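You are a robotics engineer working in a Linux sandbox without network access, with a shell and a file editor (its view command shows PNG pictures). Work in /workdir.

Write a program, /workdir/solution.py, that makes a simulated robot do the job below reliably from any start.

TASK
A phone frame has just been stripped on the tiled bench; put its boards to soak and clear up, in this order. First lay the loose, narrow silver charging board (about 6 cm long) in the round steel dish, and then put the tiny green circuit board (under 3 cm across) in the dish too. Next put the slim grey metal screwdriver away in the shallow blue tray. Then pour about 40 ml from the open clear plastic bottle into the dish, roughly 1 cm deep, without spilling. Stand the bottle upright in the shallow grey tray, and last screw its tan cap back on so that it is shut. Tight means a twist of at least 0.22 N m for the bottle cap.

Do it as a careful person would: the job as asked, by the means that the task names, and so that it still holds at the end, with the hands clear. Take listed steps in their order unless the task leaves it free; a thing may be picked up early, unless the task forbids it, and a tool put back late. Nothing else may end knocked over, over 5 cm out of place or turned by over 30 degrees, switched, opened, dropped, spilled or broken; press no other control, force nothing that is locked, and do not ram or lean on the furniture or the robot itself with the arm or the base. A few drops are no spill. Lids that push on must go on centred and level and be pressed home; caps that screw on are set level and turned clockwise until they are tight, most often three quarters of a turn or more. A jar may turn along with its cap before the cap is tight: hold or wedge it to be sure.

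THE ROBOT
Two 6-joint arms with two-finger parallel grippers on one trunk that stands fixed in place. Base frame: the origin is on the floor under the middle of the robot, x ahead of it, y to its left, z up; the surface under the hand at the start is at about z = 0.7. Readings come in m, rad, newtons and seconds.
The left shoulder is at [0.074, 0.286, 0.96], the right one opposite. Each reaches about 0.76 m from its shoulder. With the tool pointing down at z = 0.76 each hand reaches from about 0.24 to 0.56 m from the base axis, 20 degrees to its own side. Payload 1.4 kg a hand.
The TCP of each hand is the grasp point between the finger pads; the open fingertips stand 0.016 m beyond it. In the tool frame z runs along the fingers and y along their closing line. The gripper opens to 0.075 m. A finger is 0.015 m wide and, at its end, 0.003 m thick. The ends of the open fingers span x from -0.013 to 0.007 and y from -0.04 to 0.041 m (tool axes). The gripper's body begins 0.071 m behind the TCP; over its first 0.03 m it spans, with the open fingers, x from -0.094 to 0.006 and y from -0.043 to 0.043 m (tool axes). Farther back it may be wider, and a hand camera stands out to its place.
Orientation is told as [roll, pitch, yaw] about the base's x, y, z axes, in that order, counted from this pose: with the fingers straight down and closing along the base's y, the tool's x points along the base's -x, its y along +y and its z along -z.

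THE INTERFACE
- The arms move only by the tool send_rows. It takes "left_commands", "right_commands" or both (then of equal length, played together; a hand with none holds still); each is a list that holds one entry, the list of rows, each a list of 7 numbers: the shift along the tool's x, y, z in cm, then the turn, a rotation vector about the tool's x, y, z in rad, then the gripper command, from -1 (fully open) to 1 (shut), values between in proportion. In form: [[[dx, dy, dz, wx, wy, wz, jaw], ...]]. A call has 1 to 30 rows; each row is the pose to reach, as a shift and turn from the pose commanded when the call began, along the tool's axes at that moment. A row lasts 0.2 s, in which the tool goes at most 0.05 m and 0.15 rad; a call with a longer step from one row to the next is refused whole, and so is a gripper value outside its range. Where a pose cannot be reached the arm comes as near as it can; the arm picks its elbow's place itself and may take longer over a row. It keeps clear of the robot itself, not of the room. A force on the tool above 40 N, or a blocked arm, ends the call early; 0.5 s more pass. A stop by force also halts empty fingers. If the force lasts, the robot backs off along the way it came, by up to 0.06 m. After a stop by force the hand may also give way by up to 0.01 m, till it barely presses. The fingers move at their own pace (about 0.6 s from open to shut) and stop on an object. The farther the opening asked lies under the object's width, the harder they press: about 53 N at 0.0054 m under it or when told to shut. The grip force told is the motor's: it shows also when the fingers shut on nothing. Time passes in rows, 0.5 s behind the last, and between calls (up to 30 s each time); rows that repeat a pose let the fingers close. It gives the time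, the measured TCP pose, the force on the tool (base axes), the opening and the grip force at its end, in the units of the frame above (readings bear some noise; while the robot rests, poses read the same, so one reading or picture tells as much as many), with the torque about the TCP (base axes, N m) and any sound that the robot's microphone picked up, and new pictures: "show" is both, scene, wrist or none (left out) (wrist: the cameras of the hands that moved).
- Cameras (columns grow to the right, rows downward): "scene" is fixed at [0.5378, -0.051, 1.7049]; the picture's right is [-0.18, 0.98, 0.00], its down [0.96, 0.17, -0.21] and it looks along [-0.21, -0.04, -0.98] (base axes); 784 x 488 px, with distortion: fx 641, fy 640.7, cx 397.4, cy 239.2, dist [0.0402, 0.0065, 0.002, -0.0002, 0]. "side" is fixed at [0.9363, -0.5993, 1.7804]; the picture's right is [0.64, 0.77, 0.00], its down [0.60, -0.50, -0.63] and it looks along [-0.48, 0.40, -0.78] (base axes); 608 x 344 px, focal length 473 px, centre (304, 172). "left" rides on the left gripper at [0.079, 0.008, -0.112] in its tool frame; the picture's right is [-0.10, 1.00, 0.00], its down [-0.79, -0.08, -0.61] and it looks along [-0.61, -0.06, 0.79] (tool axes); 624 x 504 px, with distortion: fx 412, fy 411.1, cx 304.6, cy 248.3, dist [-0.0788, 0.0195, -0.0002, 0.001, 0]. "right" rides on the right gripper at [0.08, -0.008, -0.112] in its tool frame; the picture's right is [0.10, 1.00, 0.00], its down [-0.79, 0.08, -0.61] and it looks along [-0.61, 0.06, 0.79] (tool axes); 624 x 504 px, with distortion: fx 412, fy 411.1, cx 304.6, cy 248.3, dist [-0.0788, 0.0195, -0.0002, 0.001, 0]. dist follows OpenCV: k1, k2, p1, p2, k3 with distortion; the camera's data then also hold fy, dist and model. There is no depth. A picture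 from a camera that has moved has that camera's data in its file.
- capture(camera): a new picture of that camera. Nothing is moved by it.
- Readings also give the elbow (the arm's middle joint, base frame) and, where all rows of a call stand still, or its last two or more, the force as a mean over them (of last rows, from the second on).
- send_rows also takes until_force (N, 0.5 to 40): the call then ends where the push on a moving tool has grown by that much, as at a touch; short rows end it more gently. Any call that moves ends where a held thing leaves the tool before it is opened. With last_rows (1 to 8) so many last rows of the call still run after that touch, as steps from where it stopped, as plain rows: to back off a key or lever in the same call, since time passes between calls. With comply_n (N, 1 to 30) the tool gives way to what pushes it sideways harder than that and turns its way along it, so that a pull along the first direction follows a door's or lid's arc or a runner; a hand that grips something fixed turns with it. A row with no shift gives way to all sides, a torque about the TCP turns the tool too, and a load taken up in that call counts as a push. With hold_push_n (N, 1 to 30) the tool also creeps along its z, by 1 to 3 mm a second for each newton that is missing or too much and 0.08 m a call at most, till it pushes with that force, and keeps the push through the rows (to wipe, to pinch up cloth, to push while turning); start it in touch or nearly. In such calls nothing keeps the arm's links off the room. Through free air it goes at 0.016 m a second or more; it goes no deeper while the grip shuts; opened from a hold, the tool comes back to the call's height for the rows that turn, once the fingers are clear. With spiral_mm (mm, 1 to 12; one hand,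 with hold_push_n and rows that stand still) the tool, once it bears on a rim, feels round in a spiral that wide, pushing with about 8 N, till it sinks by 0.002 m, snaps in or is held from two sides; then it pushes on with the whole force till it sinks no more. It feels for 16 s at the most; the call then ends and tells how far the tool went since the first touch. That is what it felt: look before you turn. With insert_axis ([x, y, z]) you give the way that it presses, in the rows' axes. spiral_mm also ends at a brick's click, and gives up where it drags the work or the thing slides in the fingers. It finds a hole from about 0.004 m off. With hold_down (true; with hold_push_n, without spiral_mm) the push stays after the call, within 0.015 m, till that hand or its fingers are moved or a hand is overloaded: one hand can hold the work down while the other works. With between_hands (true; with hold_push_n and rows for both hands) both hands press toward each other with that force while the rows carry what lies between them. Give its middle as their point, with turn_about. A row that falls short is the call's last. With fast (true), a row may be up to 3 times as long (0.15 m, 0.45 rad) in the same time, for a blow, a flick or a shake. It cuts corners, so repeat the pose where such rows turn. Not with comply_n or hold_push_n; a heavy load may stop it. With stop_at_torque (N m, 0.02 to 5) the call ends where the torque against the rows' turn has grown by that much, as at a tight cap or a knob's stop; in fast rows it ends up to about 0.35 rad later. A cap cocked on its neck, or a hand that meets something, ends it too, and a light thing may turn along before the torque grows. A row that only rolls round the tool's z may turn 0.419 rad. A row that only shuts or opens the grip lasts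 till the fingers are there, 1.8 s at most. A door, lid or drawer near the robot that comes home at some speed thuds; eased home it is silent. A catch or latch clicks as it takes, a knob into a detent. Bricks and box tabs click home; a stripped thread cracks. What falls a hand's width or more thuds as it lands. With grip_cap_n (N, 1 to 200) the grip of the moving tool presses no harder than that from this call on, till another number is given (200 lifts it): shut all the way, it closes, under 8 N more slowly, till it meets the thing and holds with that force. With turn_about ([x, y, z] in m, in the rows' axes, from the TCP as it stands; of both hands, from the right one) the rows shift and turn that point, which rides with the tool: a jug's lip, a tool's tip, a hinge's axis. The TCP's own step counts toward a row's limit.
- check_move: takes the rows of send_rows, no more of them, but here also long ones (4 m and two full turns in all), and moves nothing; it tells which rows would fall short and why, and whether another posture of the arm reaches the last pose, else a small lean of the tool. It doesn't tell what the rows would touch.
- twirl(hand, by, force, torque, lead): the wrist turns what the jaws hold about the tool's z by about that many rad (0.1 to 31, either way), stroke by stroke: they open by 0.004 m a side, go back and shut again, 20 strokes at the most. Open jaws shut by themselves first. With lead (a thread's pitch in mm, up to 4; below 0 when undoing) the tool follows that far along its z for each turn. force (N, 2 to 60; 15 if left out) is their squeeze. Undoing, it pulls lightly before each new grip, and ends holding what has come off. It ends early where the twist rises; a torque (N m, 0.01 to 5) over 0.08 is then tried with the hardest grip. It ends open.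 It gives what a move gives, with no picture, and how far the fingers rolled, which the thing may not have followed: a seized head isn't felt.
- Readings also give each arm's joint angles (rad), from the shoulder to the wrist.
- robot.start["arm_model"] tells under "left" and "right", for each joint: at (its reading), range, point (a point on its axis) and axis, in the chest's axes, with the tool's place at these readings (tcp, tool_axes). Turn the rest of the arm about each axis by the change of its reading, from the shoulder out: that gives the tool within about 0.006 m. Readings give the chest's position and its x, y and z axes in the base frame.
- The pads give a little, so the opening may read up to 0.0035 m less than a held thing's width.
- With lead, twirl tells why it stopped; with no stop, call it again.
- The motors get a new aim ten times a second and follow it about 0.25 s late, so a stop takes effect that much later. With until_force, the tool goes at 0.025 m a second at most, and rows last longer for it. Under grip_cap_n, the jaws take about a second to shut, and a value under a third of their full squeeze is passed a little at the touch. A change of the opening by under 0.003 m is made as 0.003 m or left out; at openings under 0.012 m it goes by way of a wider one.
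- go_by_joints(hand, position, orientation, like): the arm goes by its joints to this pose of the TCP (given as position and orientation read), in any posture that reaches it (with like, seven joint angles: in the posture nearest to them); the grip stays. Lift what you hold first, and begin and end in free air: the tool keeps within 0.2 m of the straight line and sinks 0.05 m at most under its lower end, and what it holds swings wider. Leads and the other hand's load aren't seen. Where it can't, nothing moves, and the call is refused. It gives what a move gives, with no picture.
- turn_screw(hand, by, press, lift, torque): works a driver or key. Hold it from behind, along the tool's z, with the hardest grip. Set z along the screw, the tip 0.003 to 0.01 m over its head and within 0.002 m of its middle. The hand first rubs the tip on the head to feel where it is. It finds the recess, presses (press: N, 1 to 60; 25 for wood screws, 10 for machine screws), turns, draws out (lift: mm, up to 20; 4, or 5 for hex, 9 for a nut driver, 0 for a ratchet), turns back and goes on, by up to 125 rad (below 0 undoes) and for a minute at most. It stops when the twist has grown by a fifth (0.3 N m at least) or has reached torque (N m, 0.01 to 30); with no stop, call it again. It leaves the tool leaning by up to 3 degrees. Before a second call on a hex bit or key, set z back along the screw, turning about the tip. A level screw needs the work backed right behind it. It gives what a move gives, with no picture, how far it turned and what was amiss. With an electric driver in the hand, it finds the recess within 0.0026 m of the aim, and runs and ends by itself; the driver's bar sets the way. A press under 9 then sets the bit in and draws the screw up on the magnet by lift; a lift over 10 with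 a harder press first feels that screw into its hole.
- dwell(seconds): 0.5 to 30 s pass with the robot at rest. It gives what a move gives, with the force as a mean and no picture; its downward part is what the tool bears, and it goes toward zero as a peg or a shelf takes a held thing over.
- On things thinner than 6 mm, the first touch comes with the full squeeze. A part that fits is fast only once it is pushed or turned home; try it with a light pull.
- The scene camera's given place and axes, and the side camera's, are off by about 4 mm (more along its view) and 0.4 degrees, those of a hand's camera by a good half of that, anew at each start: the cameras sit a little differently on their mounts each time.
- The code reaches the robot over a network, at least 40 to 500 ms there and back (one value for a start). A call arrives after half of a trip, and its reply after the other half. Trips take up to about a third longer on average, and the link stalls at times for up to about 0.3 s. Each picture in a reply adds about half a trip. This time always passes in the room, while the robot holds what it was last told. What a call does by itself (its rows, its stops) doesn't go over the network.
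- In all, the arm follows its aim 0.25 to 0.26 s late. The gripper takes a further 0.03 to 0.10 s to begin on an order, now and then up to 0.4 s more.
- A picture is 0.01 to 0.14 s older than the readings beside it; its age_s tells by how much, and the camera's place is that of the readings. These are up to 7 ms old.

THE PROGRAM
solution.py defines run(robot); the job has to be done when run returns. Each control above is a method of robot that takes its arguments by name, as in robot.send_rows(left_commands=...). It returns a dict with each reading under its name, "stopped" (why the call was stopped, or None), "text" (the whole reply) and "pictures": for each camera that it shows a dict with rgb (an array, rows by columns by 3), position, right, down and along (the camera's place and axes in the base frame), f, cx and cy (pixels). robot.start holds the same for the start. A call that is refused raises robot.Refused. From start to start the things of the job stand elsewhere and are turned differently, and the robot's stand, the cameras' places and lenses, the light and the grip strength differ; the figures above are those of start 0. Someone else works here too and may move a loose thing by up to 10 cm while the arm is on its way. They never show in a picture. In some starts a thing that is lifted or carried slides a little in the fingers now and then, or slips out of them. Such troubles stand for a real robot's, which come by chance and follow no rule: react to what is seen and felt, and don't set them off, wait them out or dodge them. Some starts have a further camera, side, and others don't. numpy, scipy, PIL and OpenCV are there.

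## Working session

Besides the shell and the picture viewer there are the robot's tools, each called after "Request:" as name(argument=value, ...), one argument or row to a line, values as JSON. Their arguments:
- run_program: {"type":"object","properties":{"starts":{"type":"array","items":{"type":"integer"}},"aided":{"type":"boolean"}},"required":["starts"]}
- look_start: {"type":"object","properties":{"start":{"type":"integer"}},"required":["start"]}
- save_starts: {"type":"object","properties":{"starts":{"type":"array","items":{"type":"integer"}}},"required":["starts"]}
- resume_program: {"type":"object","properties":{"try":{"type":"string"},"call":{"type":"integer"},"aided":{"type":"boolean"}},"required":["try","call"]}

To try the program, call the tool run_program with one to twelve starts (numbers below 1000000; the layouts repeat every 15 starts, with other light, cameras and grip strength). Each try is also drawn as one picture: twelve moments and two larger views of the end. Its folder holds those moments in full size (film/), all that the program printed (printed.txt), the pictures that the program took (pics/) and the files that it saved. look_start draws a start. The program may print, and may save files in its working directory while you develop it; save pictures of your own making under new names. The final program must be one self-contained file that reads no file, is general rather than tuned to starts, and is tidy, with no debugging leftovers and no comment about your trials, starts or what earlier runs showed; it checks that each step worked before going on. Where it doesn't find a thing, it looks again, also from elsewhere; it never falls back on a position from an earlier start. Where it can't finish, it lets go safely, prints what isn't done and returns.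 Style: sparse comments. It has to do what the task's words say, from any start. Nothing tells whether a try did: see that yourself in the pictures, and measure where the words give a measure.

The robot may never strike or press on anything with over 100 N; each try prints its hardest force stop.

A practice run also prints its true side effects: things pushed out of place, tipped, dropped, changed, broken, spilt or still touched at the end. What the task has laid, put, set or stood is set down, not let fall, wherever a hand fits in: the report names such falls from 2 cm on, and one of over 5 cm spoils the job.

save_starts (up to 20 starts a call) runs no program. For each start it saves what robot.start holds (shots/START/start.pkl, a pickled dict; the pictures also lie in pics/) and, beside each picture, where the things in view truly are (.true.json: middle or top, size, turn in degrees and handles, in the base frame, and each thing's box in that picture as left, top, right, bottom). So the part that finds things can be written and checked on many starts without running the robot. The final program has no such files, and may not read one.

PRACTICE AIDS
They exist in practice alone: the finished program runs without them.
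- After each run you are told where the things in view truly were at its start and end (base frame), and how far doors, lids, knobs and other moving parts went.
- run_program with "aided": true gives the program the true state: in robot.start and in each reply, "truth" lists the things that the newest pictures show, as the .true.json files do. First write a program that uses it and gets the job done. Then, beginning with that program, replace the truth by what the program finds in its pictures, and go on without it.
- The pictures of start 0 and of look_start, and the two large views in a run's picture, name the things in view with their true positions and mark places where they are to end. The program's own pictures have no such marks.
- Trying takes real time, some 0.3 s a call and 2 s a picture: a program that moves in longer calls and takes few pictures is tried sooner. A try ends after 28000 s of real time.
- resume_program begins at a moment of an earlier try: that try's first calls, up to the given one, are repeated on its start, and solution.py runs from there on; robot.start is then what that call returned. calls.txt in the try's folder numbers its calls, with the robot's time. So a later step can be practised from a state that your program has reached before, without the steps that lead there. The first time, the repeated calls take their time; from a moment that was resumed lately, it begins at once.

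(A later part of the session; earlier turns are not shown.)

```bash
cd /workdir/dev; ls; cat b.sh; wc -l p_*.py; cat p_cap.py
```

```text
A.txt
B.txt
b.sh
bak1
base.py
cal.pkl
calib.pkl
ds.py
e1.py
e10.py
e11.py
e12.py
e13.py
e14.py
e15.py
e16.py
e17.py
e2.py
e3.py
e4.py
e5.py
e6.py
e7.py
e8.py
e9.py
ed.py
kin.py
lay.py
lib.py
lv.py
mk.sh
mkset.py
mont.py
nt.sh
old
p_arm.py
p_cap.py
p_eyes.py
p_job.py
p_kin.py
p_plan.py
p_pour.py
p_run.py
p_view.py
p_world.py
pours.pkl
pours.py
pr.sh
rp.py
set.pkl
st.py
state.py
t1.py
t10.py
t11.py
t12.py
t13.py
t14.py
t15.py
t16.py
t17.py
t18.py
t19.py
t2.py
t20.py
t21.py
t22.py
t23.py
t24.py
t25.py
t26.py
t27.py
t28.py
t29.py
t3.py
t30.py
t31.py
t32.py
t33.py
t34.py
t35.py
t36.py
t37.py
t38.py
t4.py
t40.py
t41.py
t42.py
t43.py
t44.py
t45.py
t46.py
t47.py
t48.py
t5.py
t50.py
t51.py
t52.py
t53.py
t54.py
t55.py
t56.py
t57.py
t58.py
t59.py
t6.py
t7.py
t8.py
t9.py
tr.sh
tr2.py
tr_blue tray.pkl
tr_bottle.pkl
tr_can.pkl
tr_cap.pkl
tr_charger.pkl
tr_chip.pkl
tr_dish.pkl
tr_grey tray.pkl
tr_phone.pkl
tr_screwdriver.pkl
train.py
trainA.pkl
trainB.pkl
views0.pkl
views0f.pkl
vw.py
wlooks.py
x1.py
x2.py
x3.py
x4.py
x5.py
x6.py
x7.py
x8.py
x9.py
xarm.py
xcom.py
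xlib.py
xlog.py
xrun.py
y1.py
y2.py
y3.py
y4.py
y5.py
y6.py
y7.py
y8.py
y8_.py
#!/bin/bash
cd /workdir/dev; ./mk.sh p_kin.py p_arm.py p_view.py p_world.py p_plan.py p_eyes.py p_job.py p_pour.py p_cap.py p_run.py xrun.py ${1:-y5.py}; python -m pyflakes ../solution.py 2>/dev/null | head; python -c "import ast;ast.parse(open('../solution.py').read())"
  157 p_arm.py
  157 p_cap.py
  132 p_eyes.py
  220 p_job.py
  132 p_kin.py
  137 p_plan.py
  217 p_pour.py
   22 p_run.py
  274 p_view.py
  165 p_world.py
 1613 total


CAP_GRASP, TORQUE = 0.152, 0.4


def next_try(misses):
    """The offset at which the cap most likely goes on, after it did not at these."""
    spots = np.c_[(*grid(*[np.arange(-0.004, 0.0041, 0.0004)] * 2), np.zeros(21 * 21))]
    odds = (1 + (norm(spots, axis=1) / 0.0012) ** 2) ** -2
    for miss in misses:
        odds *= 1 - 0.9 * np.exp(-(norm(spots - miss, axis=1) / 0.001) ** 4)
    return spots[((norm(spots[:, None] - spots, axis=2) < 0.0009) @ odds).argmax()]


class Capper(Pourer):
    """Runs the cap on with one hand, and tightens it while the other hand holds the bottle."""

    def places(self, arm, name, home):
        if home != "bottle":
            return super().places(arm, name, home)
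        feet = self.things[home].foot[None]
        return feet + UP * (LIP[2] + 0.008), bearing(feet - arm.base), np.zeros(1), self.capping_strain(arm, feet)

    def on_axis(self, arm, point, roll, grasp=np.zeros(3)):
        """The tool's pose that puts the grasp, a point in its own frame, there."""
        R = tool_axes(bearing(point - arm.base) + roll)
        return point - R @ grasp, R

    def sight_cap(self, arm):
        """Picture the held cap over the bottle, and note where it sits in the fingers."""
        view = self.shoot(arm)
        foot = view.tcp + view.axes @ arm.hold.foot
        cap = Thing("cap", foot * [1, 1, 0], foot[2])
        if refine([view], cap, (12, 8, 4, 2.5)) < 12:
            raise Trouble("the cap does not sit as it was taken")
        arm.hold.foot = (cap.foot - view.tcp) @ view.axes * [1, 0, 1]
        return view

    def seat_cap(self, arm):
        """Line the cap up by two views at right angles, then try spots till it sinks over the neck."""
        mouth, misses, drift = self.things["bottle"].foot + UP * LIP[2], [], np.zeros(3)
        self.go(arm, *self.on_axis(arm, mouth + UP * 0.025, ROLLS[2], arm.hold.foot))
        mouth = self.look_at_bottle([self.sight_cap(arm)], 0.03) + UP * LIP[2]
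        arm.line(*self.on_axis(arm, mouth + UP * 0.008, ROLLS[2], arm.hold.foot))
        views = [self.sight_cap(arm)]
        arm.line(*self.on_axis(arm, mouth + UP * 0.008, ROLLS[0], arm.hold.foot))
        views.append(self.sight_cap(arm))
        mouth = self.look_at_bottle(views, 0) + UP * LIP[2]
        for _ in range(8):
            spot = next_try(misses)
            p, R = self.on_axis(arm, mouth + spot - drift, ROLLS[0], arm.hold.foot)
            arm.settle(p + UP * 0.006, R, 0.0006)
            arm.line(p - UP * 0.007, R, step=0.002)
            here, frame = arm.pose()
            if here[2] < p[2] - 0.003:
                arm.line(p - UP * 0.015, R, step=0.003)
                if arm.pose()[0][2] < p[2] - 0.009:
                    return mouth
            misses.append((here + frame @ arm.hold.foot - mouth) * [1, 1, 0])
            drift += 0.7 * np.clip(misses[-1] - spot, -0.003, 0.003)
            arm.line(p + UP * 0.006, R, step=0.004)
        raise Trouble("the cap does not go over the neck")

    def twist(self, arm, centre, first, last, grasp=np.zeros(3), step=0.08, **options):
        rolls = np.linspace(first, last, int(abs(last - first) / step) + 2)[1:]
        arm.follow([arm.solve(*self.on_axis(arm, centre, roll, grasp)) for roll in rolls], **options)

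    def leave_cap(self, arm):
        arm.follow([arm.q] * 4)
        arm.grip(0.05)
        p, R = arm.pose()
        arm.line(p + HOVER, R, step=0.008)

    def close(self):
        """Put the cap on and run it down its thread."""
        if not self.holder():
            if "cap" in self.finished:
                return True
            self.survey()
        if arm := self.fetch("cap", "bottle"):
            self.finished.discard("cap")
            mouth = self.seat_cap(arm)
            self.finished.add("cap")
            arm.follow([arm.q] * 4, push=8)
            (p, R), grasp = arm.pose(), arm.hold.foot
            self.twist(arm, p + R @ grasp, ROLLS[0], ROLLS[-1], grasp, push=8)
            if arm.pose()[0][2] - grasp[2] > mouth[2] - 0.012:
                self.twist(arm, p + R @ grasp, ROLLS[-1], ROLLS[0], grasp, push=3)
                raise Trouble("the cap does not run down its thread")
            arm.hold = None
            self.leave_cap(arm)
            return True

    def choose_hands(self, foot):
        """The arm that turns the cap with its range of roll, and the pose in which the other one holds the bottle."""
        best, rolls = (np.inf,), rad(np.arange(105, -106, -7.5))
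        for arm in self.arms:
            other, top = self.other(arm), foot + UP * CAP_GRASP
            p, R = np.tile(top, (len(rolls), 1)), tool_axes(bearing(top - arm.base) + rolls)
            free = np.isfinite(self.strain(arm, p, R, hand_balls(0.05), ["bottle"]))
            hands = top + hand_balls(0.05)[:, :3] @ flip(R)
            yaw, lean, height = grid(bearing(foot - other.base) + rad(np.arange(-60, 61, 10)), rad([65, 70, 75]), [0.075, 0.085, 0.095])
            R = tool_axes(yaw, lean)
            p = foot + UP * height[:, None] - R[:, :, 2] * 0.004
            cost = self.strain(other, p, R, hand_balls(FULL_OPENING), ["bottle"], [0, -R[:, :, 2] * BACK_OFF])
            for k in np.flatnonzero(cost < np.inf):
                gaps = (self.distance_to(other, hands, [other.solve(p[k], R[k])]) - hand_balls(0.05)[:, 3]).min(1)
                clear = np.flatnonzero(free & (gaps > 0.008))
                stroke = max(np.split(clear, np.flatnonzero(np.diff(clear) > 1) + 1), key=len)
                if len(stroke) > 3 and (total := cost[k] + 8 / len(stroke)) < best[0]:
                    best = total, arm, rolls[stroke[[0, -1]]], p[k], R[k]
        return best

    def tighten(self):
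        """One hand holds the bottle while the other turns the cap till it resists."""
        self.park(self.arms)
        self.things["bottle"].capped = True
        cost, *plan = self.choose_hands(self.things["bottle"].foot)
        cheapest(cost, "the hands cannot get at bottle and cap together")
        arm, (first, last), p, R = plan
        other, grasp, arm.jaw = self.other(arm), p - self.things["bottle"].foot, -0.5
        self.go(arm, *self.on_axis(arm, self.things["bottle"].foot + UP * CAP_GRASP + HOVER, first))
        top = self.look_at_bottle([self.shoot(arm)], 0.03) + UP * CAP_GRASP
        arm.line(*self.on_axis(arm, top, first), step=0.008)
        self.claims = {arm: []}
        self.clasp(other, self.things["bottle"].foot + grasp, R, just_seen=True)
        tight = False
        for _ in range(int(rad(500) / (first - last))):
            arm.settle(*self.on_axis(arm, top, first))
            arm.grip(0, rows=4, grip_cap_n=200)
            if not 0.027 < arm.width < 0.035:
                break
            if tight := self.resists(arm, top, first, last):
                break
            arm.grip(0.05)
            self.twist(arm, top, last, first)
        arm.grip(0.05)
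        self.unclasp(other)
        self.leave_cap(arm)
        self.claims = {}
        self.look_at_bottle([self.shoot(arm)], 0.01)
        return tight

    def resists(self, arm, top, roll, last):
        """Turn the gripped cap; it counts as tight when it stops the hand twice at nearly the same place."""
        stops = 0
        while roll > last:
            try:
                self.twist(arm, top, roll, last, stop_at_torque=TORQUE)
                return False
            except Stopped as stop:
                if "torque" not in str(stop):
                    raise
            begun, roll = roll, wrap(bearing(-arm.pose()[1][:, 0]) - bearing(top - arm.base))
            if stops and begun - roll < rad(20):
                return True
            stops += 1
```

```bash
cd /workdir/dev; cat p_arm.py; cat y8_.py; cat st.py | head -50; cat state.py
```

```text
class Arm(Chain):
    """An arm whose true joints differ from their readings, and whose joints stick."""

    WEIGHTS = np.triu(np.ones((6, 5)), -1) * [1.5, 1.0, 0.45, 0.4, 0.7] * 9.8
    STIFFNESS = np.array([80.0, 80, 80, 10, 10, 10])
    PLAY = rad(0.18)
    # Joint offsets, sag under load, twist of the camera's mount, shift of the base.
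    USUAL_FAULTS = np.r_[np.zeros(6), rad([0, 0, 0.1, 0.65, 0.65, 0]), np.zeros(6)]
    FAULT_SPREAD = np.r_[rad([0.5, 0.8, 1, 3, 1.5, 2.5, 0.01, 0.04, 0.1, 0.3, 0.4, 0.2, 0.3, 0.3, 0.3]), [0.006] * 3]

    def __init__(self, robot, hand):
        super().__init__(robot.start, hand)
        self.robot, self.hand, self.faults = robot, hand, self.USUAL_FAULTS.copy()
        self.offset, self.sag, self.twist, self.stray = np.split(self.faults, [6, 12, 15])
        self.push, self.play, self.jaw, self.q, self.hold = 0.0, 0.0, -1.0, None, None
        self.read(robot.start)
        self.aim = self.q.copy()
        (p, R, A, P), picture = self.forward(self.q), robot.start["pictures"][hand]
        self.home = np.cross(A, p - P).T
        self.eye = self.told_eye = R.T @ (picture["position"] - p)
        self.lens = nearest_rotation(R.T @ np.column_stack([picture["right"], picture["down"], picture["along"]]))

    def read(self, state):
        self.state = state
        R = Rotation.from_euler("xyz", self.value("orientation")).as_matrix() @ DOWN_POSE
        q, fine = self.value("joint angles")[JOINTS], self.inverse(self.value("position"), R)[0]
        q = (q + fine) / 2 if abs(fine - q).max() < 0.006 else q
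        if self.q is not None:
            self.play = float(np.clip(self.play + (q[0] - self.q[0]) / self.PLAY, -1, 1))
        self.q = q

    def value(self, name):
        return np.array(self.state[f"{self.hand}_{name}"])

    @property
    def width(self):
        return float(self.value("grip_width"))

    @property
    def holds(self):
        return bool(self.hold) and self.width > 0.004 and self.value("grasp_force") > 3

    def is_near(self, p, R):
        here, frame = self.pose()
        return norm(here - p) < 0.012 and norm(rotvec(frame @ R.T)) < 0.25

    def load(self, q):
        """Rough gravity torque on each joint."""
        p, R, A, P = self.forward(q)
        hand = (p + R @ [-0.03, 0, -0.09])[..., None, :]
        centres = np.concatenate([(P[..., 1:4, :] + P[..., 2:5, :]) / 2, P[..., 5:, :], hand], -2)
        return (A * np.cross(UP, self.WEIGHTS @ centres - self.WEIGHTS.sum(1)[:, None] * P)).sum(-1)

    def error(self, q, play=0.0):
        return self.offset + self.sag * self.load(q) - np.eye(6)[0] * self.PLAY * play

    @property
    def shift(self):
        """Readings are nearly right about position at the first pose, whatever the offsets."""
        return self.stray - self.home @ self.offset

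    def pose(self, q=None):
        p, R = self.forward(self.q + self.error(self.q, self.play) if q is None else q + self.error(q))[:2]
        return p + self.shift, R

    def reach(self, p, R):
        """The readings at which the tool truly has these poses, and the room left to the limits."""
        true, margin = self.inverse(p - self.shift, R)
        q = true - self.error(true - self.offset)
        return q, np.minimum(margin, self.slack(q))

    def solve(self, p, R):
        q, margin = self.reach(p, R)
        if margin < -0.03:
            raise Trouble(f"the {self.hand} arm cannot reach {np.round(p, 3)}")
        q[0] += self.PLAY * np.clip(self.play + (q[0] + self.PLAY * self.play - self.q[0]) / self.PLAY * 3, -1, 1)
        return np.clip(q, self.limits[:, 0] + 0.015, self.limits[:, 1] - 0.015)

    def friction(self, q):
        return rad([0.2, 0.14, 0.2, 0.28, 0.24, 0.26] + abs(self.load(q)) * [0, 0.055, 0.03, 0.03, 0, 0])

    def spring(self, q, push):
        """How far past q the soft joints are commanded to press down with this force."""
        p, _, A, P = self.forward(q)
        return np.cross(A, p - P) @ UP * -push / self.STIFFNESS

    def rows(self, aims):
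        (p0, R0), (p, R) = self.forward(self.aim)[:2], self.forward(np.array(aims))[:2]
        return np.c_[(p - p0) @ R0 * 100, rotvec(R0.T @ R), np.full(len(p), self.jaw)].tolist()

    def is_hindered(self, path):
        return "other arm" in self.robot.check_move(**{self.hand + "_commands": [self.rows(path)]})["text"]

    def send(self, rows, **options):
        try:
            self.read(self.robot.send_rows(**{self.hand + "_commands": [rows]}, **options))
        except self.robot.Refused as refusal:
            raise Stopped(f"a move of the {self.hand} arm was refused: {refusal}") from None
        stop = self.state["stopped"] or "out of reach" in self.state["text"] and "out of reach"
        if stop:
            self.aim, self.push = self.q.copy(), 0.0
            raise Stopped(f"the {self.hand} arm was stopped: {stop}")

    def follow(self, path, push=0.0, **options):
        """Run through joint positions, commanding each joint ahead by its friction."""
        touch = push or self.push
        pushes = np.minimum(np.arange(1, len(path) + 1) / min(len(path), 4), 1) * (push - self.push) + self.push
        for first in range(0, len(path), 28):
            begin, last, aims, band = self.q, self.q.copy(), [], self.friction(self.q)
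            lead = np.clip(self.aim - self.q - self.spring(self.q, self.push), -band, band)
            for q, force in zip(path[first:first + 28], pushes[first:]):
                moves = abs(q - last) > rad(0.06)
                lead = np.where(moves, np.sign(q - last) * self.friction(q), lead)
                last = np.where(moves, q, last)
                aim = np.clip(q + lead + self.spring(q, force), self.limits[:, 0] + 0.005, self.limits[:, 1] - 0.005)
                aims.append(aim)
            # A stop on torque takes its axis from the first row.
            self.send([[0, 0, 0, 0, 0, 0.02, self.jaw]] * ("stop_at_torque" in options) + self.rows(aims + [aim]), **options)
            self.push, band, travel = force, self.friction(self.q), self.q - begin
            slid = (abs(travel) > rad(0.25)) & (travel * lead > 0)
            self.aim = aim if touch or self.hold else self.q + np.where(slid, lead, np.clip(aim - self.q, -band, band))

    def glide(self, corners, pace=1.0):
        """Go by joints through the corners, starting and ending gently."""
        fine = np.vstack([np.linspace(a, b, 20) for a, b in zip([self.q, *corners], corners)])
        p, R = self.forward(fine)[:2]
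        steps = np.maximum(norm(np.diff(p, axis=0), axis=1) / 0.035, norm(rotvec(R[1:] @ flip(R[:-1])), axis=1) / 0.115)
        way = np.r_[0, np.cumsum(steps + 1e-9)] / pace
        speeds = np.minimum(np.arange(1, way[-1] + 4), np.arange(1, way[-1] + 4)[::-1]).clip(0, 3)
        self.follow(np.column_stack([np.interp(speeds.cumsum() / speeds.sum() * way[-1], way, joint) for joint in fine.T]))

    def line(self, p, R, step=0.02, swing=0.1, about=np.zeros(3), **options):
        p0, R0 = self.pose()
        w, a, b = rotvec(R @ R0.T), p0 + R0 @ about, p + R @ about
        n = int(max(norm(p - p0) / step, norm(w) / swing)) + 1
        frames = [(f, turn(w * f) @ R0) for f in np.arange(1, n + 1) / n]
        self.follow([self.solve(a + (b - a) * f - M @ about, M) for f, M in frames], **options)

    def settle(self, p, R, tolerance=0.001, tries=4):
        for _ in range(tries):
            here, frame = self.pose()
            if norm(here - p) < tolerance and norm(rotvec(frame @ R.T)) < tolerance * 8:
                break
            self.line(p, R)

    def land(self, p, R, push):
        """Come down till the fingertips touch, and only then press, since pressing in the air drifts sideways."""
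        self.line(p + UP * 0.007, R, step=0.012)
        self.settle(p + UP * 0.007, R, 0.0015, 3)
        self.line(p - UP * 0.002, R, step=0.002)
        self.follow([self.solve(p - UP * 0.002, R)] * 4, push=push)

    def grip(self, width, rows=3, **options):
        self.jaw = float(np.clip(1 - 2 * width / FULL_OPENING, -1, 1))
        self.send([[0, 0, 0, 0, 0, 0, self.jaw]] * rows, **options)
def line_up(self, arm, first):
    mouth = self.things["bottle"].foot + UP * LIP[2]
    if first:
        self.go(arm, *self.on_axis(arm, mouth + UP * 0.025, ROLLS[2], arm.hold.foot))
        mouth = self.look_at_bottle([self.sight_cap(arm)], 0.03) + UP * LIP[2]
    arm.line(*self.on_axis(arm, mouth + UP * 0.008, ROLLS[2], arm.hold.foot))
    views = [self.sight_cap(arm)]
    arm.line(*self.on_axis(arm, mouth + UP * 0.008, ROLLS[0], arm.hold.foot))
    views.append(self.sight_cap(arm))
    return self.look_at_bottle(views, 0.01) + UP * LIP[2]
def hook(self, arm, mouth, tilt, out, over, dz, log):
    grasp = arm.hold.foot; R = self.on_axis(arm, mouth, ROLLS[0])[1]; u = -heading(bearing(mouth - arm.base)); T = turn(np.cross(UP, u) * tilt) @ R
    def to(shift, z, M, **k):
        arm.line(mouth + u * shift + UP * z - M @ grasp, M, about=grasp, **k)
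        p, F = arm.pose(); d = p + F @ grasp - mouth; log.append('%.1f,%.1f/%.0f' % (d @ u * 1e3, d[2] * 1e3, arm.value('contact_force')[2]))
    to(out, .008, T); arm.settle(mouth + u * out + UP * .008 - T @ grasp, T)
    to(out, dz, T, step=.002)
    to(-over, dz, T, step=.001)
    to(-over, dz - .005, R, swing=.03)
    to(0, -.015, R, step=.002)
    p, F = arm.pose()
    return (p + F @ grasp - mouth)[2] < -.009
def plain(self, arm, mouth, log):
    p, R = self.on_axis(arm, mouth, ROLLS[0], arm.hold.foot)
    arm.settle(p + UP * 0.006, R, 0.0006)
    arm.line(p - UP * 0.007, R, step=0.002); log.append('%.1f' % ((arm.pose()[0] - p)[2] * 1e3))
    arm.line(p - UP * 0.015, R, step=0.003); log.append('%.1f' % ((arm.pose()[0] - p)[2] * 1e3))
    return arm.pose()[0][2] < p[2] - 0.009
def main(r):
    J = restore(r, Capper); arm = J.holder(); rng = np.random.default_rng(1)
    for trial in range(N):
        mouth = line_up(J, arm, trial == 0); off = heading(rng.uniform(0, 7)) * rng.uniform(0, .0025); log = []; v = VARIANTS[trial % len(VARIANTS)]
        try: ok = hook(J, arm, mouth + off, rad(v[0]), v[1] / 1e3, v[2] / 1e3, v[3] / 1e3, log) if v else plain(J, arm, mouth + off, log)
        except Stopped as e: ok = str(e)[-60:]
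        r.capture(camera=arm.hand); c, b = r.truth[NAMES['cap']], r.truth[NAMES['bottle']]
        say(r, v, ok, (off[:2] * 1e3).round(1), ' '.join(log), '| c-b', ((np.array(c['centre']) - b['centre']) * 1e3).round().tolist(), 'tilts', c['tilt'], b['tilt'], b['centre'][:2], 'dz %.1f' % ((mouth[2] - .858) * 1e3))
        p, R = arm.pose(); arm.line(p + UP * (mouth[2] + .012 - p[2] + .016), R, step=.004)
N = 24; VARIANTS = [(15, 3.5, 3, 0), (15, 3.5, 3, -2), (20, 4, 3, 0), None]
STATE = {'things': {'bottle': ([0.3171793284097972, -0.2558594919586623, 9.637139775946048e-05], 0.702), 'blue tray': ([0.5199707336018339, 0.24264766540515673, 1.5791821506187758], 0.7000000264026084), 'grey tray': ([0.3262492487131953, -0.24948530685341305, 1.608156731795922], 0.6999999672084461), 'phone': ([0.5961650495924561, 0.0011450957312351467, 1.5733395684155622], 0.6999999493322242), 'dish': ([0.47116362390984123, 0.02279704790197744, -0.013505582220837732], 0.6999998603361186), 'can': ([0.5580000000000004, 0.46000000000000085, 0.0], 0.7)}, 'finished': {'chip', 'screwdriver', 'bottle', 'charger'}, 'front': 0.24, 'noise': [0.0013779376872675028, 0.0013453270528131058, 0.0016005283450165203, 0.0034386808250044553, -0.004999389747325421, 0.008595708483854407], 'parked': [True, False], 'arms': [{'faults': [0.005191596653933368, -0.010954923982989083, 0.009988491540585561, -0.0003118804940027735, 0.029701931999794515, -0.025557532773785103, 0.0, 0.0006140172522815431, 0.0010635988191176199, 0.006840873539874975, 0.009578821231308522, 0.00047470583322111934, -0.002102918607653582, -0.0022882972301650627, -0.002132627780997109, -0.0006566700736464714, 0.001615466491538904, 0.0016739202985898507], 'eye': [0.07918189601561619, 0.007295778488763608, -0.11435966939319937], 'told_eye': [0.07943667520402539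, 0.007718237221680488, -0.11271740892742964], 'lens': [[-0.0966503990143181, -0.7874932456062885, -0.6086978630608514], [0.9953182679809148, -0.07616490398747126, -0.05950170437938541], [0.0004957760034192778, -0.6115989662557099, 0.7911677816247968]], 'home': [[-0.15455179515573642, 0.0337472830250882, -0.19349680912739203, -0.21121873560053558, 0.07982915606525372, -4.793159682616328e-05], [-0.2412324756578219, -0.01841175324352197, 0.10556747636287975, 0.11523615804551444, 0.146093094228221, -0.04401792930847028], [-0.0, -0.2658261467934553, -0.21405102562743747, 0.03740327890174764, -0.020111669178254587, -8.750835963680741e-05]], 'play': -1.0, 'jaw': -1.0, 'push': np.float64(0.0), 'aim': [-0.5894727572982281, -0.10696173215649304, 1.958954336871306, 1.2793362462971714, 1.543676150917482, -0.5450157917493007], 'hold': None}, {'faults': [-0.006166570440388183, 0.017537902400846562, -0.018292138169387077, 0.020648474330636022, -0.008159801969042682, -0.0739487951743046, 0.0, -0.00018664641920600425, 0.0010591291556438995, 0.0036227594096772883, 0.00774056578836343, 0.0010100464494836293, -0.0016194739314376993, -0.0023574114832525107, 0.002856321974524653, -0.0011764066689112524, -0.003390168329562235, -0.0003950315140930058], 'eye': [0.07766815330845059, -0.00707809512336466, -0.10915857868257661], 'told_eye': [0.07921741296937224, -0.008160001048098131, -0.11198438959362626], 'lens': [[0.0976820069440503, -0.7866757773114478, -0.6095895725082683], [0.9952176547658739, 0.07708253242003721, 0.06000085697745086], [-0.00021251281630389884, -0.6125353088493306, 0.7904431986241386]], 'home': [[-0.14891738534657106, 0.006839923797513461, -0.22278471791470475, -0.21256430854499506, 0.07816580091833872, -8.240039163512331e-05], [0.23860288764798582, 0.0036314538671452807, -0.11828091209237378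, -0.11285469007175235, -0.14694387958649716, 0.044067609605761025], [0.0, -0.2605330800503531, -0.2145722386259649, 0.03746477950947502, -0.01964644366810248, -8.121203759084134e-05]], 'play': -1.0, 'jaw': 1.0, 'push': np.float64(0.0), 'aim': [0.9662063838859527, 0.9614926670534959, 1.2692924345955168, 0.8732064802740559, 1.583613149298289, -0.7285076515869227], 'hold': ('cap', [0.0, 0.0, 0.016000000000000014], [[-1.0, -6.156560312366006e-16, 0.0], [-6.154947515228773e-16, 1.0, 0.0], [0.0, 0.0, -1.0]], [[-0.01589752149139985, 0.0010404817588853573, 0.016000000000000014, 0.0], [-0.013303513558943329, 0.008889124018192451, 0.016000000000000014, 0.0], [-0.007044997229971491, 0.01428921994630654, 0.016000000000000014, 0.0], [0.0010404817588853454, 0.01589752149139985, 0.016000000000000014, 0.0], [0.008889124018192442, 0.013303513558943334, 0.016000000000000014, 0.0], [0.014289219946306534, 0.007044997229971503, 0.016000000000000014, 0.0], [0.015897521491399853, -0.00104048175888534, 0.016000000000000014, 0.0], [0.013303513558943334, -0.008889124018192442, 0.016000000000000014, 0.0], [0.0070449972299714975, -0.014289219946306539, 0.016000000000000014, 0.0], [-0.0010404817588853413, -0.015897521491399853, 0.016000000000000014, 0.0], [-0.008889124018192451, -0.013303513558943325, 0.016000000000000014, 0.0], [-0.014289219946306542, -0.007044997229971485, 0.016000000000000014, 0.0]])}], 'start': {'chest position': [-0.0001, 0.0001, 0.96], 'chest axes': [[1.0, 0.0, 0.0], [0.0, 1.0, 0.0], [0.0, 0.0, 1.0]], 'arm_model': {'left': {'at': [0.49899, 0.19652, 0.0, 1.5338, 1.40569, 1.57516, 0.49707], 'range': [[-2.58309, 3.01942], [-1.53589, 2.05949], [0.0, 0.0], [0.03491, 3.05433], [-1.53589, 1.53589], [0.03491, 3.10669], [-2.05949, 2.05949]], 'point': [[0.06, 0.3, -0.0409], [0.0775, 0.2904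, 0.0], [0.0775, 0.2904, 0.0], [0.1228, 0.2657, 0.2589], [0.3436, 0.1454, 0.2792], [0.3786, 0.1263, 0.2055], [0.3442, 0.1453, 0.1699]], 'axis': [[0.0, 0.0, -1.0], [0.4786, 0.878, 0.0], [0.0, 0.0, 0.0], [0.4786, 0.878, 0.0], [0.4786, 0.878, 0.0], [0.878, -0.4786, 0.0056], [-0.007, -0.0012, 1.0]], 'slides': [False, False, False, False, False, False, False], 'tcp': [0.3011, 0.1455, 0.0386], 'tool_axes': [[-1.0, 0.0019, -0.007], [0.0019, 1.0, 0.0013], [0.007, 0.0012, -1.0]]}, 'right': {'at': [0.48799, 0.17488, 0.0, 1.68197, 1.27758, 1.57656, 0.48642], 'range': [[-2.58309, 3.01942], [-1.53589, 2.05949], [0.0, 0.0], [0.03491, 3.05433], [-1.53589, 1.53589], [0.03491, 3.10669], [-2.05949, 2.05949]], 'point': [[0.06, -0.3, -0.0409], [0.0777, -0.2906, 0.0], [0.0777, -0.2906, 0.0], [0.1182, -0.2691, 0.26], [0.3408, -0.1509, 0.2484], [0.3761, -0.1322, 0.1747], [0.3416, -0.1508, 0.1391]], 'axis': [[0.0, 0.0, 1.0], [-0.4689, 0.8833, 0.0], [0.0, 0.0, 0.0], [-0.4689, 0.8833, 0.0], [-0.4689, 0.8833, 0.0], [-0.8832, -0.4689, -0.0071], [0.0089, -0.0018, -1.0]], 'slides': [False, False, False, False, False, False, False], 'tcp': [0.2987, -0.1511, 0.0077], 'tool_axes': [[-1.0, -0.0016, -0.0089], [-0.0016, 1.0, -0.0018], [0.0089, -0.0018, -1.0]]}}}}
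def restore(r, cls):
    import types
    r.start = dict(r.start, **STATE['start']); r.start['pictures'] = {h: dict(position=np.zeros(3), right=[1, 0, 0], down=[0, 1, 0], along=[0, 0, 1]) for h in HANDS}
    J = cls(r); J.things = {n: Thing(n, *t) for n, t in STATE['things'].items()}; J.finished = STATE['finished']; J.front = STATE['front']; J.berth = .015
    J.scene = types.SimpleNamespace(noise=np.array(STATE['noise'])); J.parked = {a for a, p in zip(J.arms, STATE['parked']) if p}
    for a, s in zip(J.arms, STATE['arms']):
        a.faults[:] = s['faults']; a.play, a.jaw, a.push = s['play'], s['jaw'], s['push']
        for k in ('eye', 'told_eye', 'lens', 'home', 'aim'): setattr(a, k, np.array(s[k]))
        if s['hold']:
            a.hold = Hold.__new__(Hold); a.hold.name = s['hold'][0]; a.hold.foot, a.hold.axes, a.hold.balls = map(np.array, s['hold'][1:])
    return J
# state.py RUN N  -> st.py : literal job state after call N
import sys,glob,pickle,os,base64,numpy as np
run,N=sys.argv[1],int(sys.argv[2]); sys.argv=sys.argv[:1]
import rp
R=rp.Replay(run); R.stop=N; src=open(R.dir+'/solution.py').read(); src=src[:src.index('\nimport pickle, time')]
G={'__name__':'x'}; exec(compile(src,'sol','exec'),G); keep=[]; C=G['Capper']
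def mk(r): keep.append(C(r)); return keep[0]
G['Capper']=mk
class Skip(rp.Replay): pass
# the harness takes extra pictures; skip logged captures the plain program does not ask for
def ga(s,name):
    def f(**k):
        while s.n<s.stop and (s.C[s.n][0]!=name or name=='capture' and (s.C[s.n][1]!=k or s.V[s.n+1].get('label'))): assert s.C[s.n][0]=='capture',(s.n,name); s.n+=1
        if s.n>=s.stop: raise rp.End()
        n,kk,o=s.C[s.n]; s.n+=1
        if n=='capture': v=s.V[s.n]; o=dict(o,pictures={kk['camera']:dict(v['pic'],rgb=rp.img(v)[...,::-1].copy())})
        return o
    return f
rp.Replay.__getattr__=ga
try: G['run'](R)
except rp.End: pass
J=keep[0]; L=lambda a:np.asarray(a).tolist()
S=dict(things={n:(L(t.pose),float(t.floor)) for n,t in J.things.items()},finished=J.finished,front=float(getattr(J,'front',.24)),noise=L(J.scene.noise),parked=[a in J.parked for a in J.arms],
 arms=[dict(faults=L(a.faults),eye=L(a.eye),told_eye=L(a.told_eye),lens=L(a.lens),home=L(a.home),play=a.play,jaw=a.jaw,push=a.push,aim=L(a.aim),hold=a.hold and (a.hold.name,L(a.hold.foot),L(a.hold.axes),L(a.hold.balls))) for a in J.arms],
 start={k:v for k,v in R.start.items() if k in('arm_model','chest axes','chest position')})
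open('st.py','w').write('STATE = '+repr(S)+'''
def restore(r, cls):
    import types
    r.start = dict(r.start, **STATE['start']); r.start['pictures'] = {h: dict(position=np.zeros(3), right=[1, 0, 0], down=[0, 1, 0], along=[0, 0, 1]) for h in HANDS}
    J = cls(r); J.things = {n: Thing(n, *t) for n, t in STATE['things'].items()}; J.finished = STATE['finished']; J.front = STATE['front']; J.berth = .015
    J.scene = types.SimpleNamespace(noise=np.array(STATE['noise'])); J.parked = {a for a, p in zip(J.arms, STATE['parked']) if p}
    for a, s in zip(J.arms, STATE['arms']):
        a.faults[:] = s['faults']; a.play, a.jaw, a.push = s['play'], s['jaw'], s['push']
        for k in ('eye', 'told_eye', 'lens', 'home', 'aim'): setattr(a, k, np.array(s[k]))
        if s['hold']:
            a.hold = Hold.__new__(Hold); a.hold.name = s['hold'][0]; a.hold.foot, a.hold.axes, a.hold.balls = map(np.array, s['hold'][1:])
    return J
'''); print(R.n,J.finished,[a.hold and a.hold.name for a in J.arms])
```

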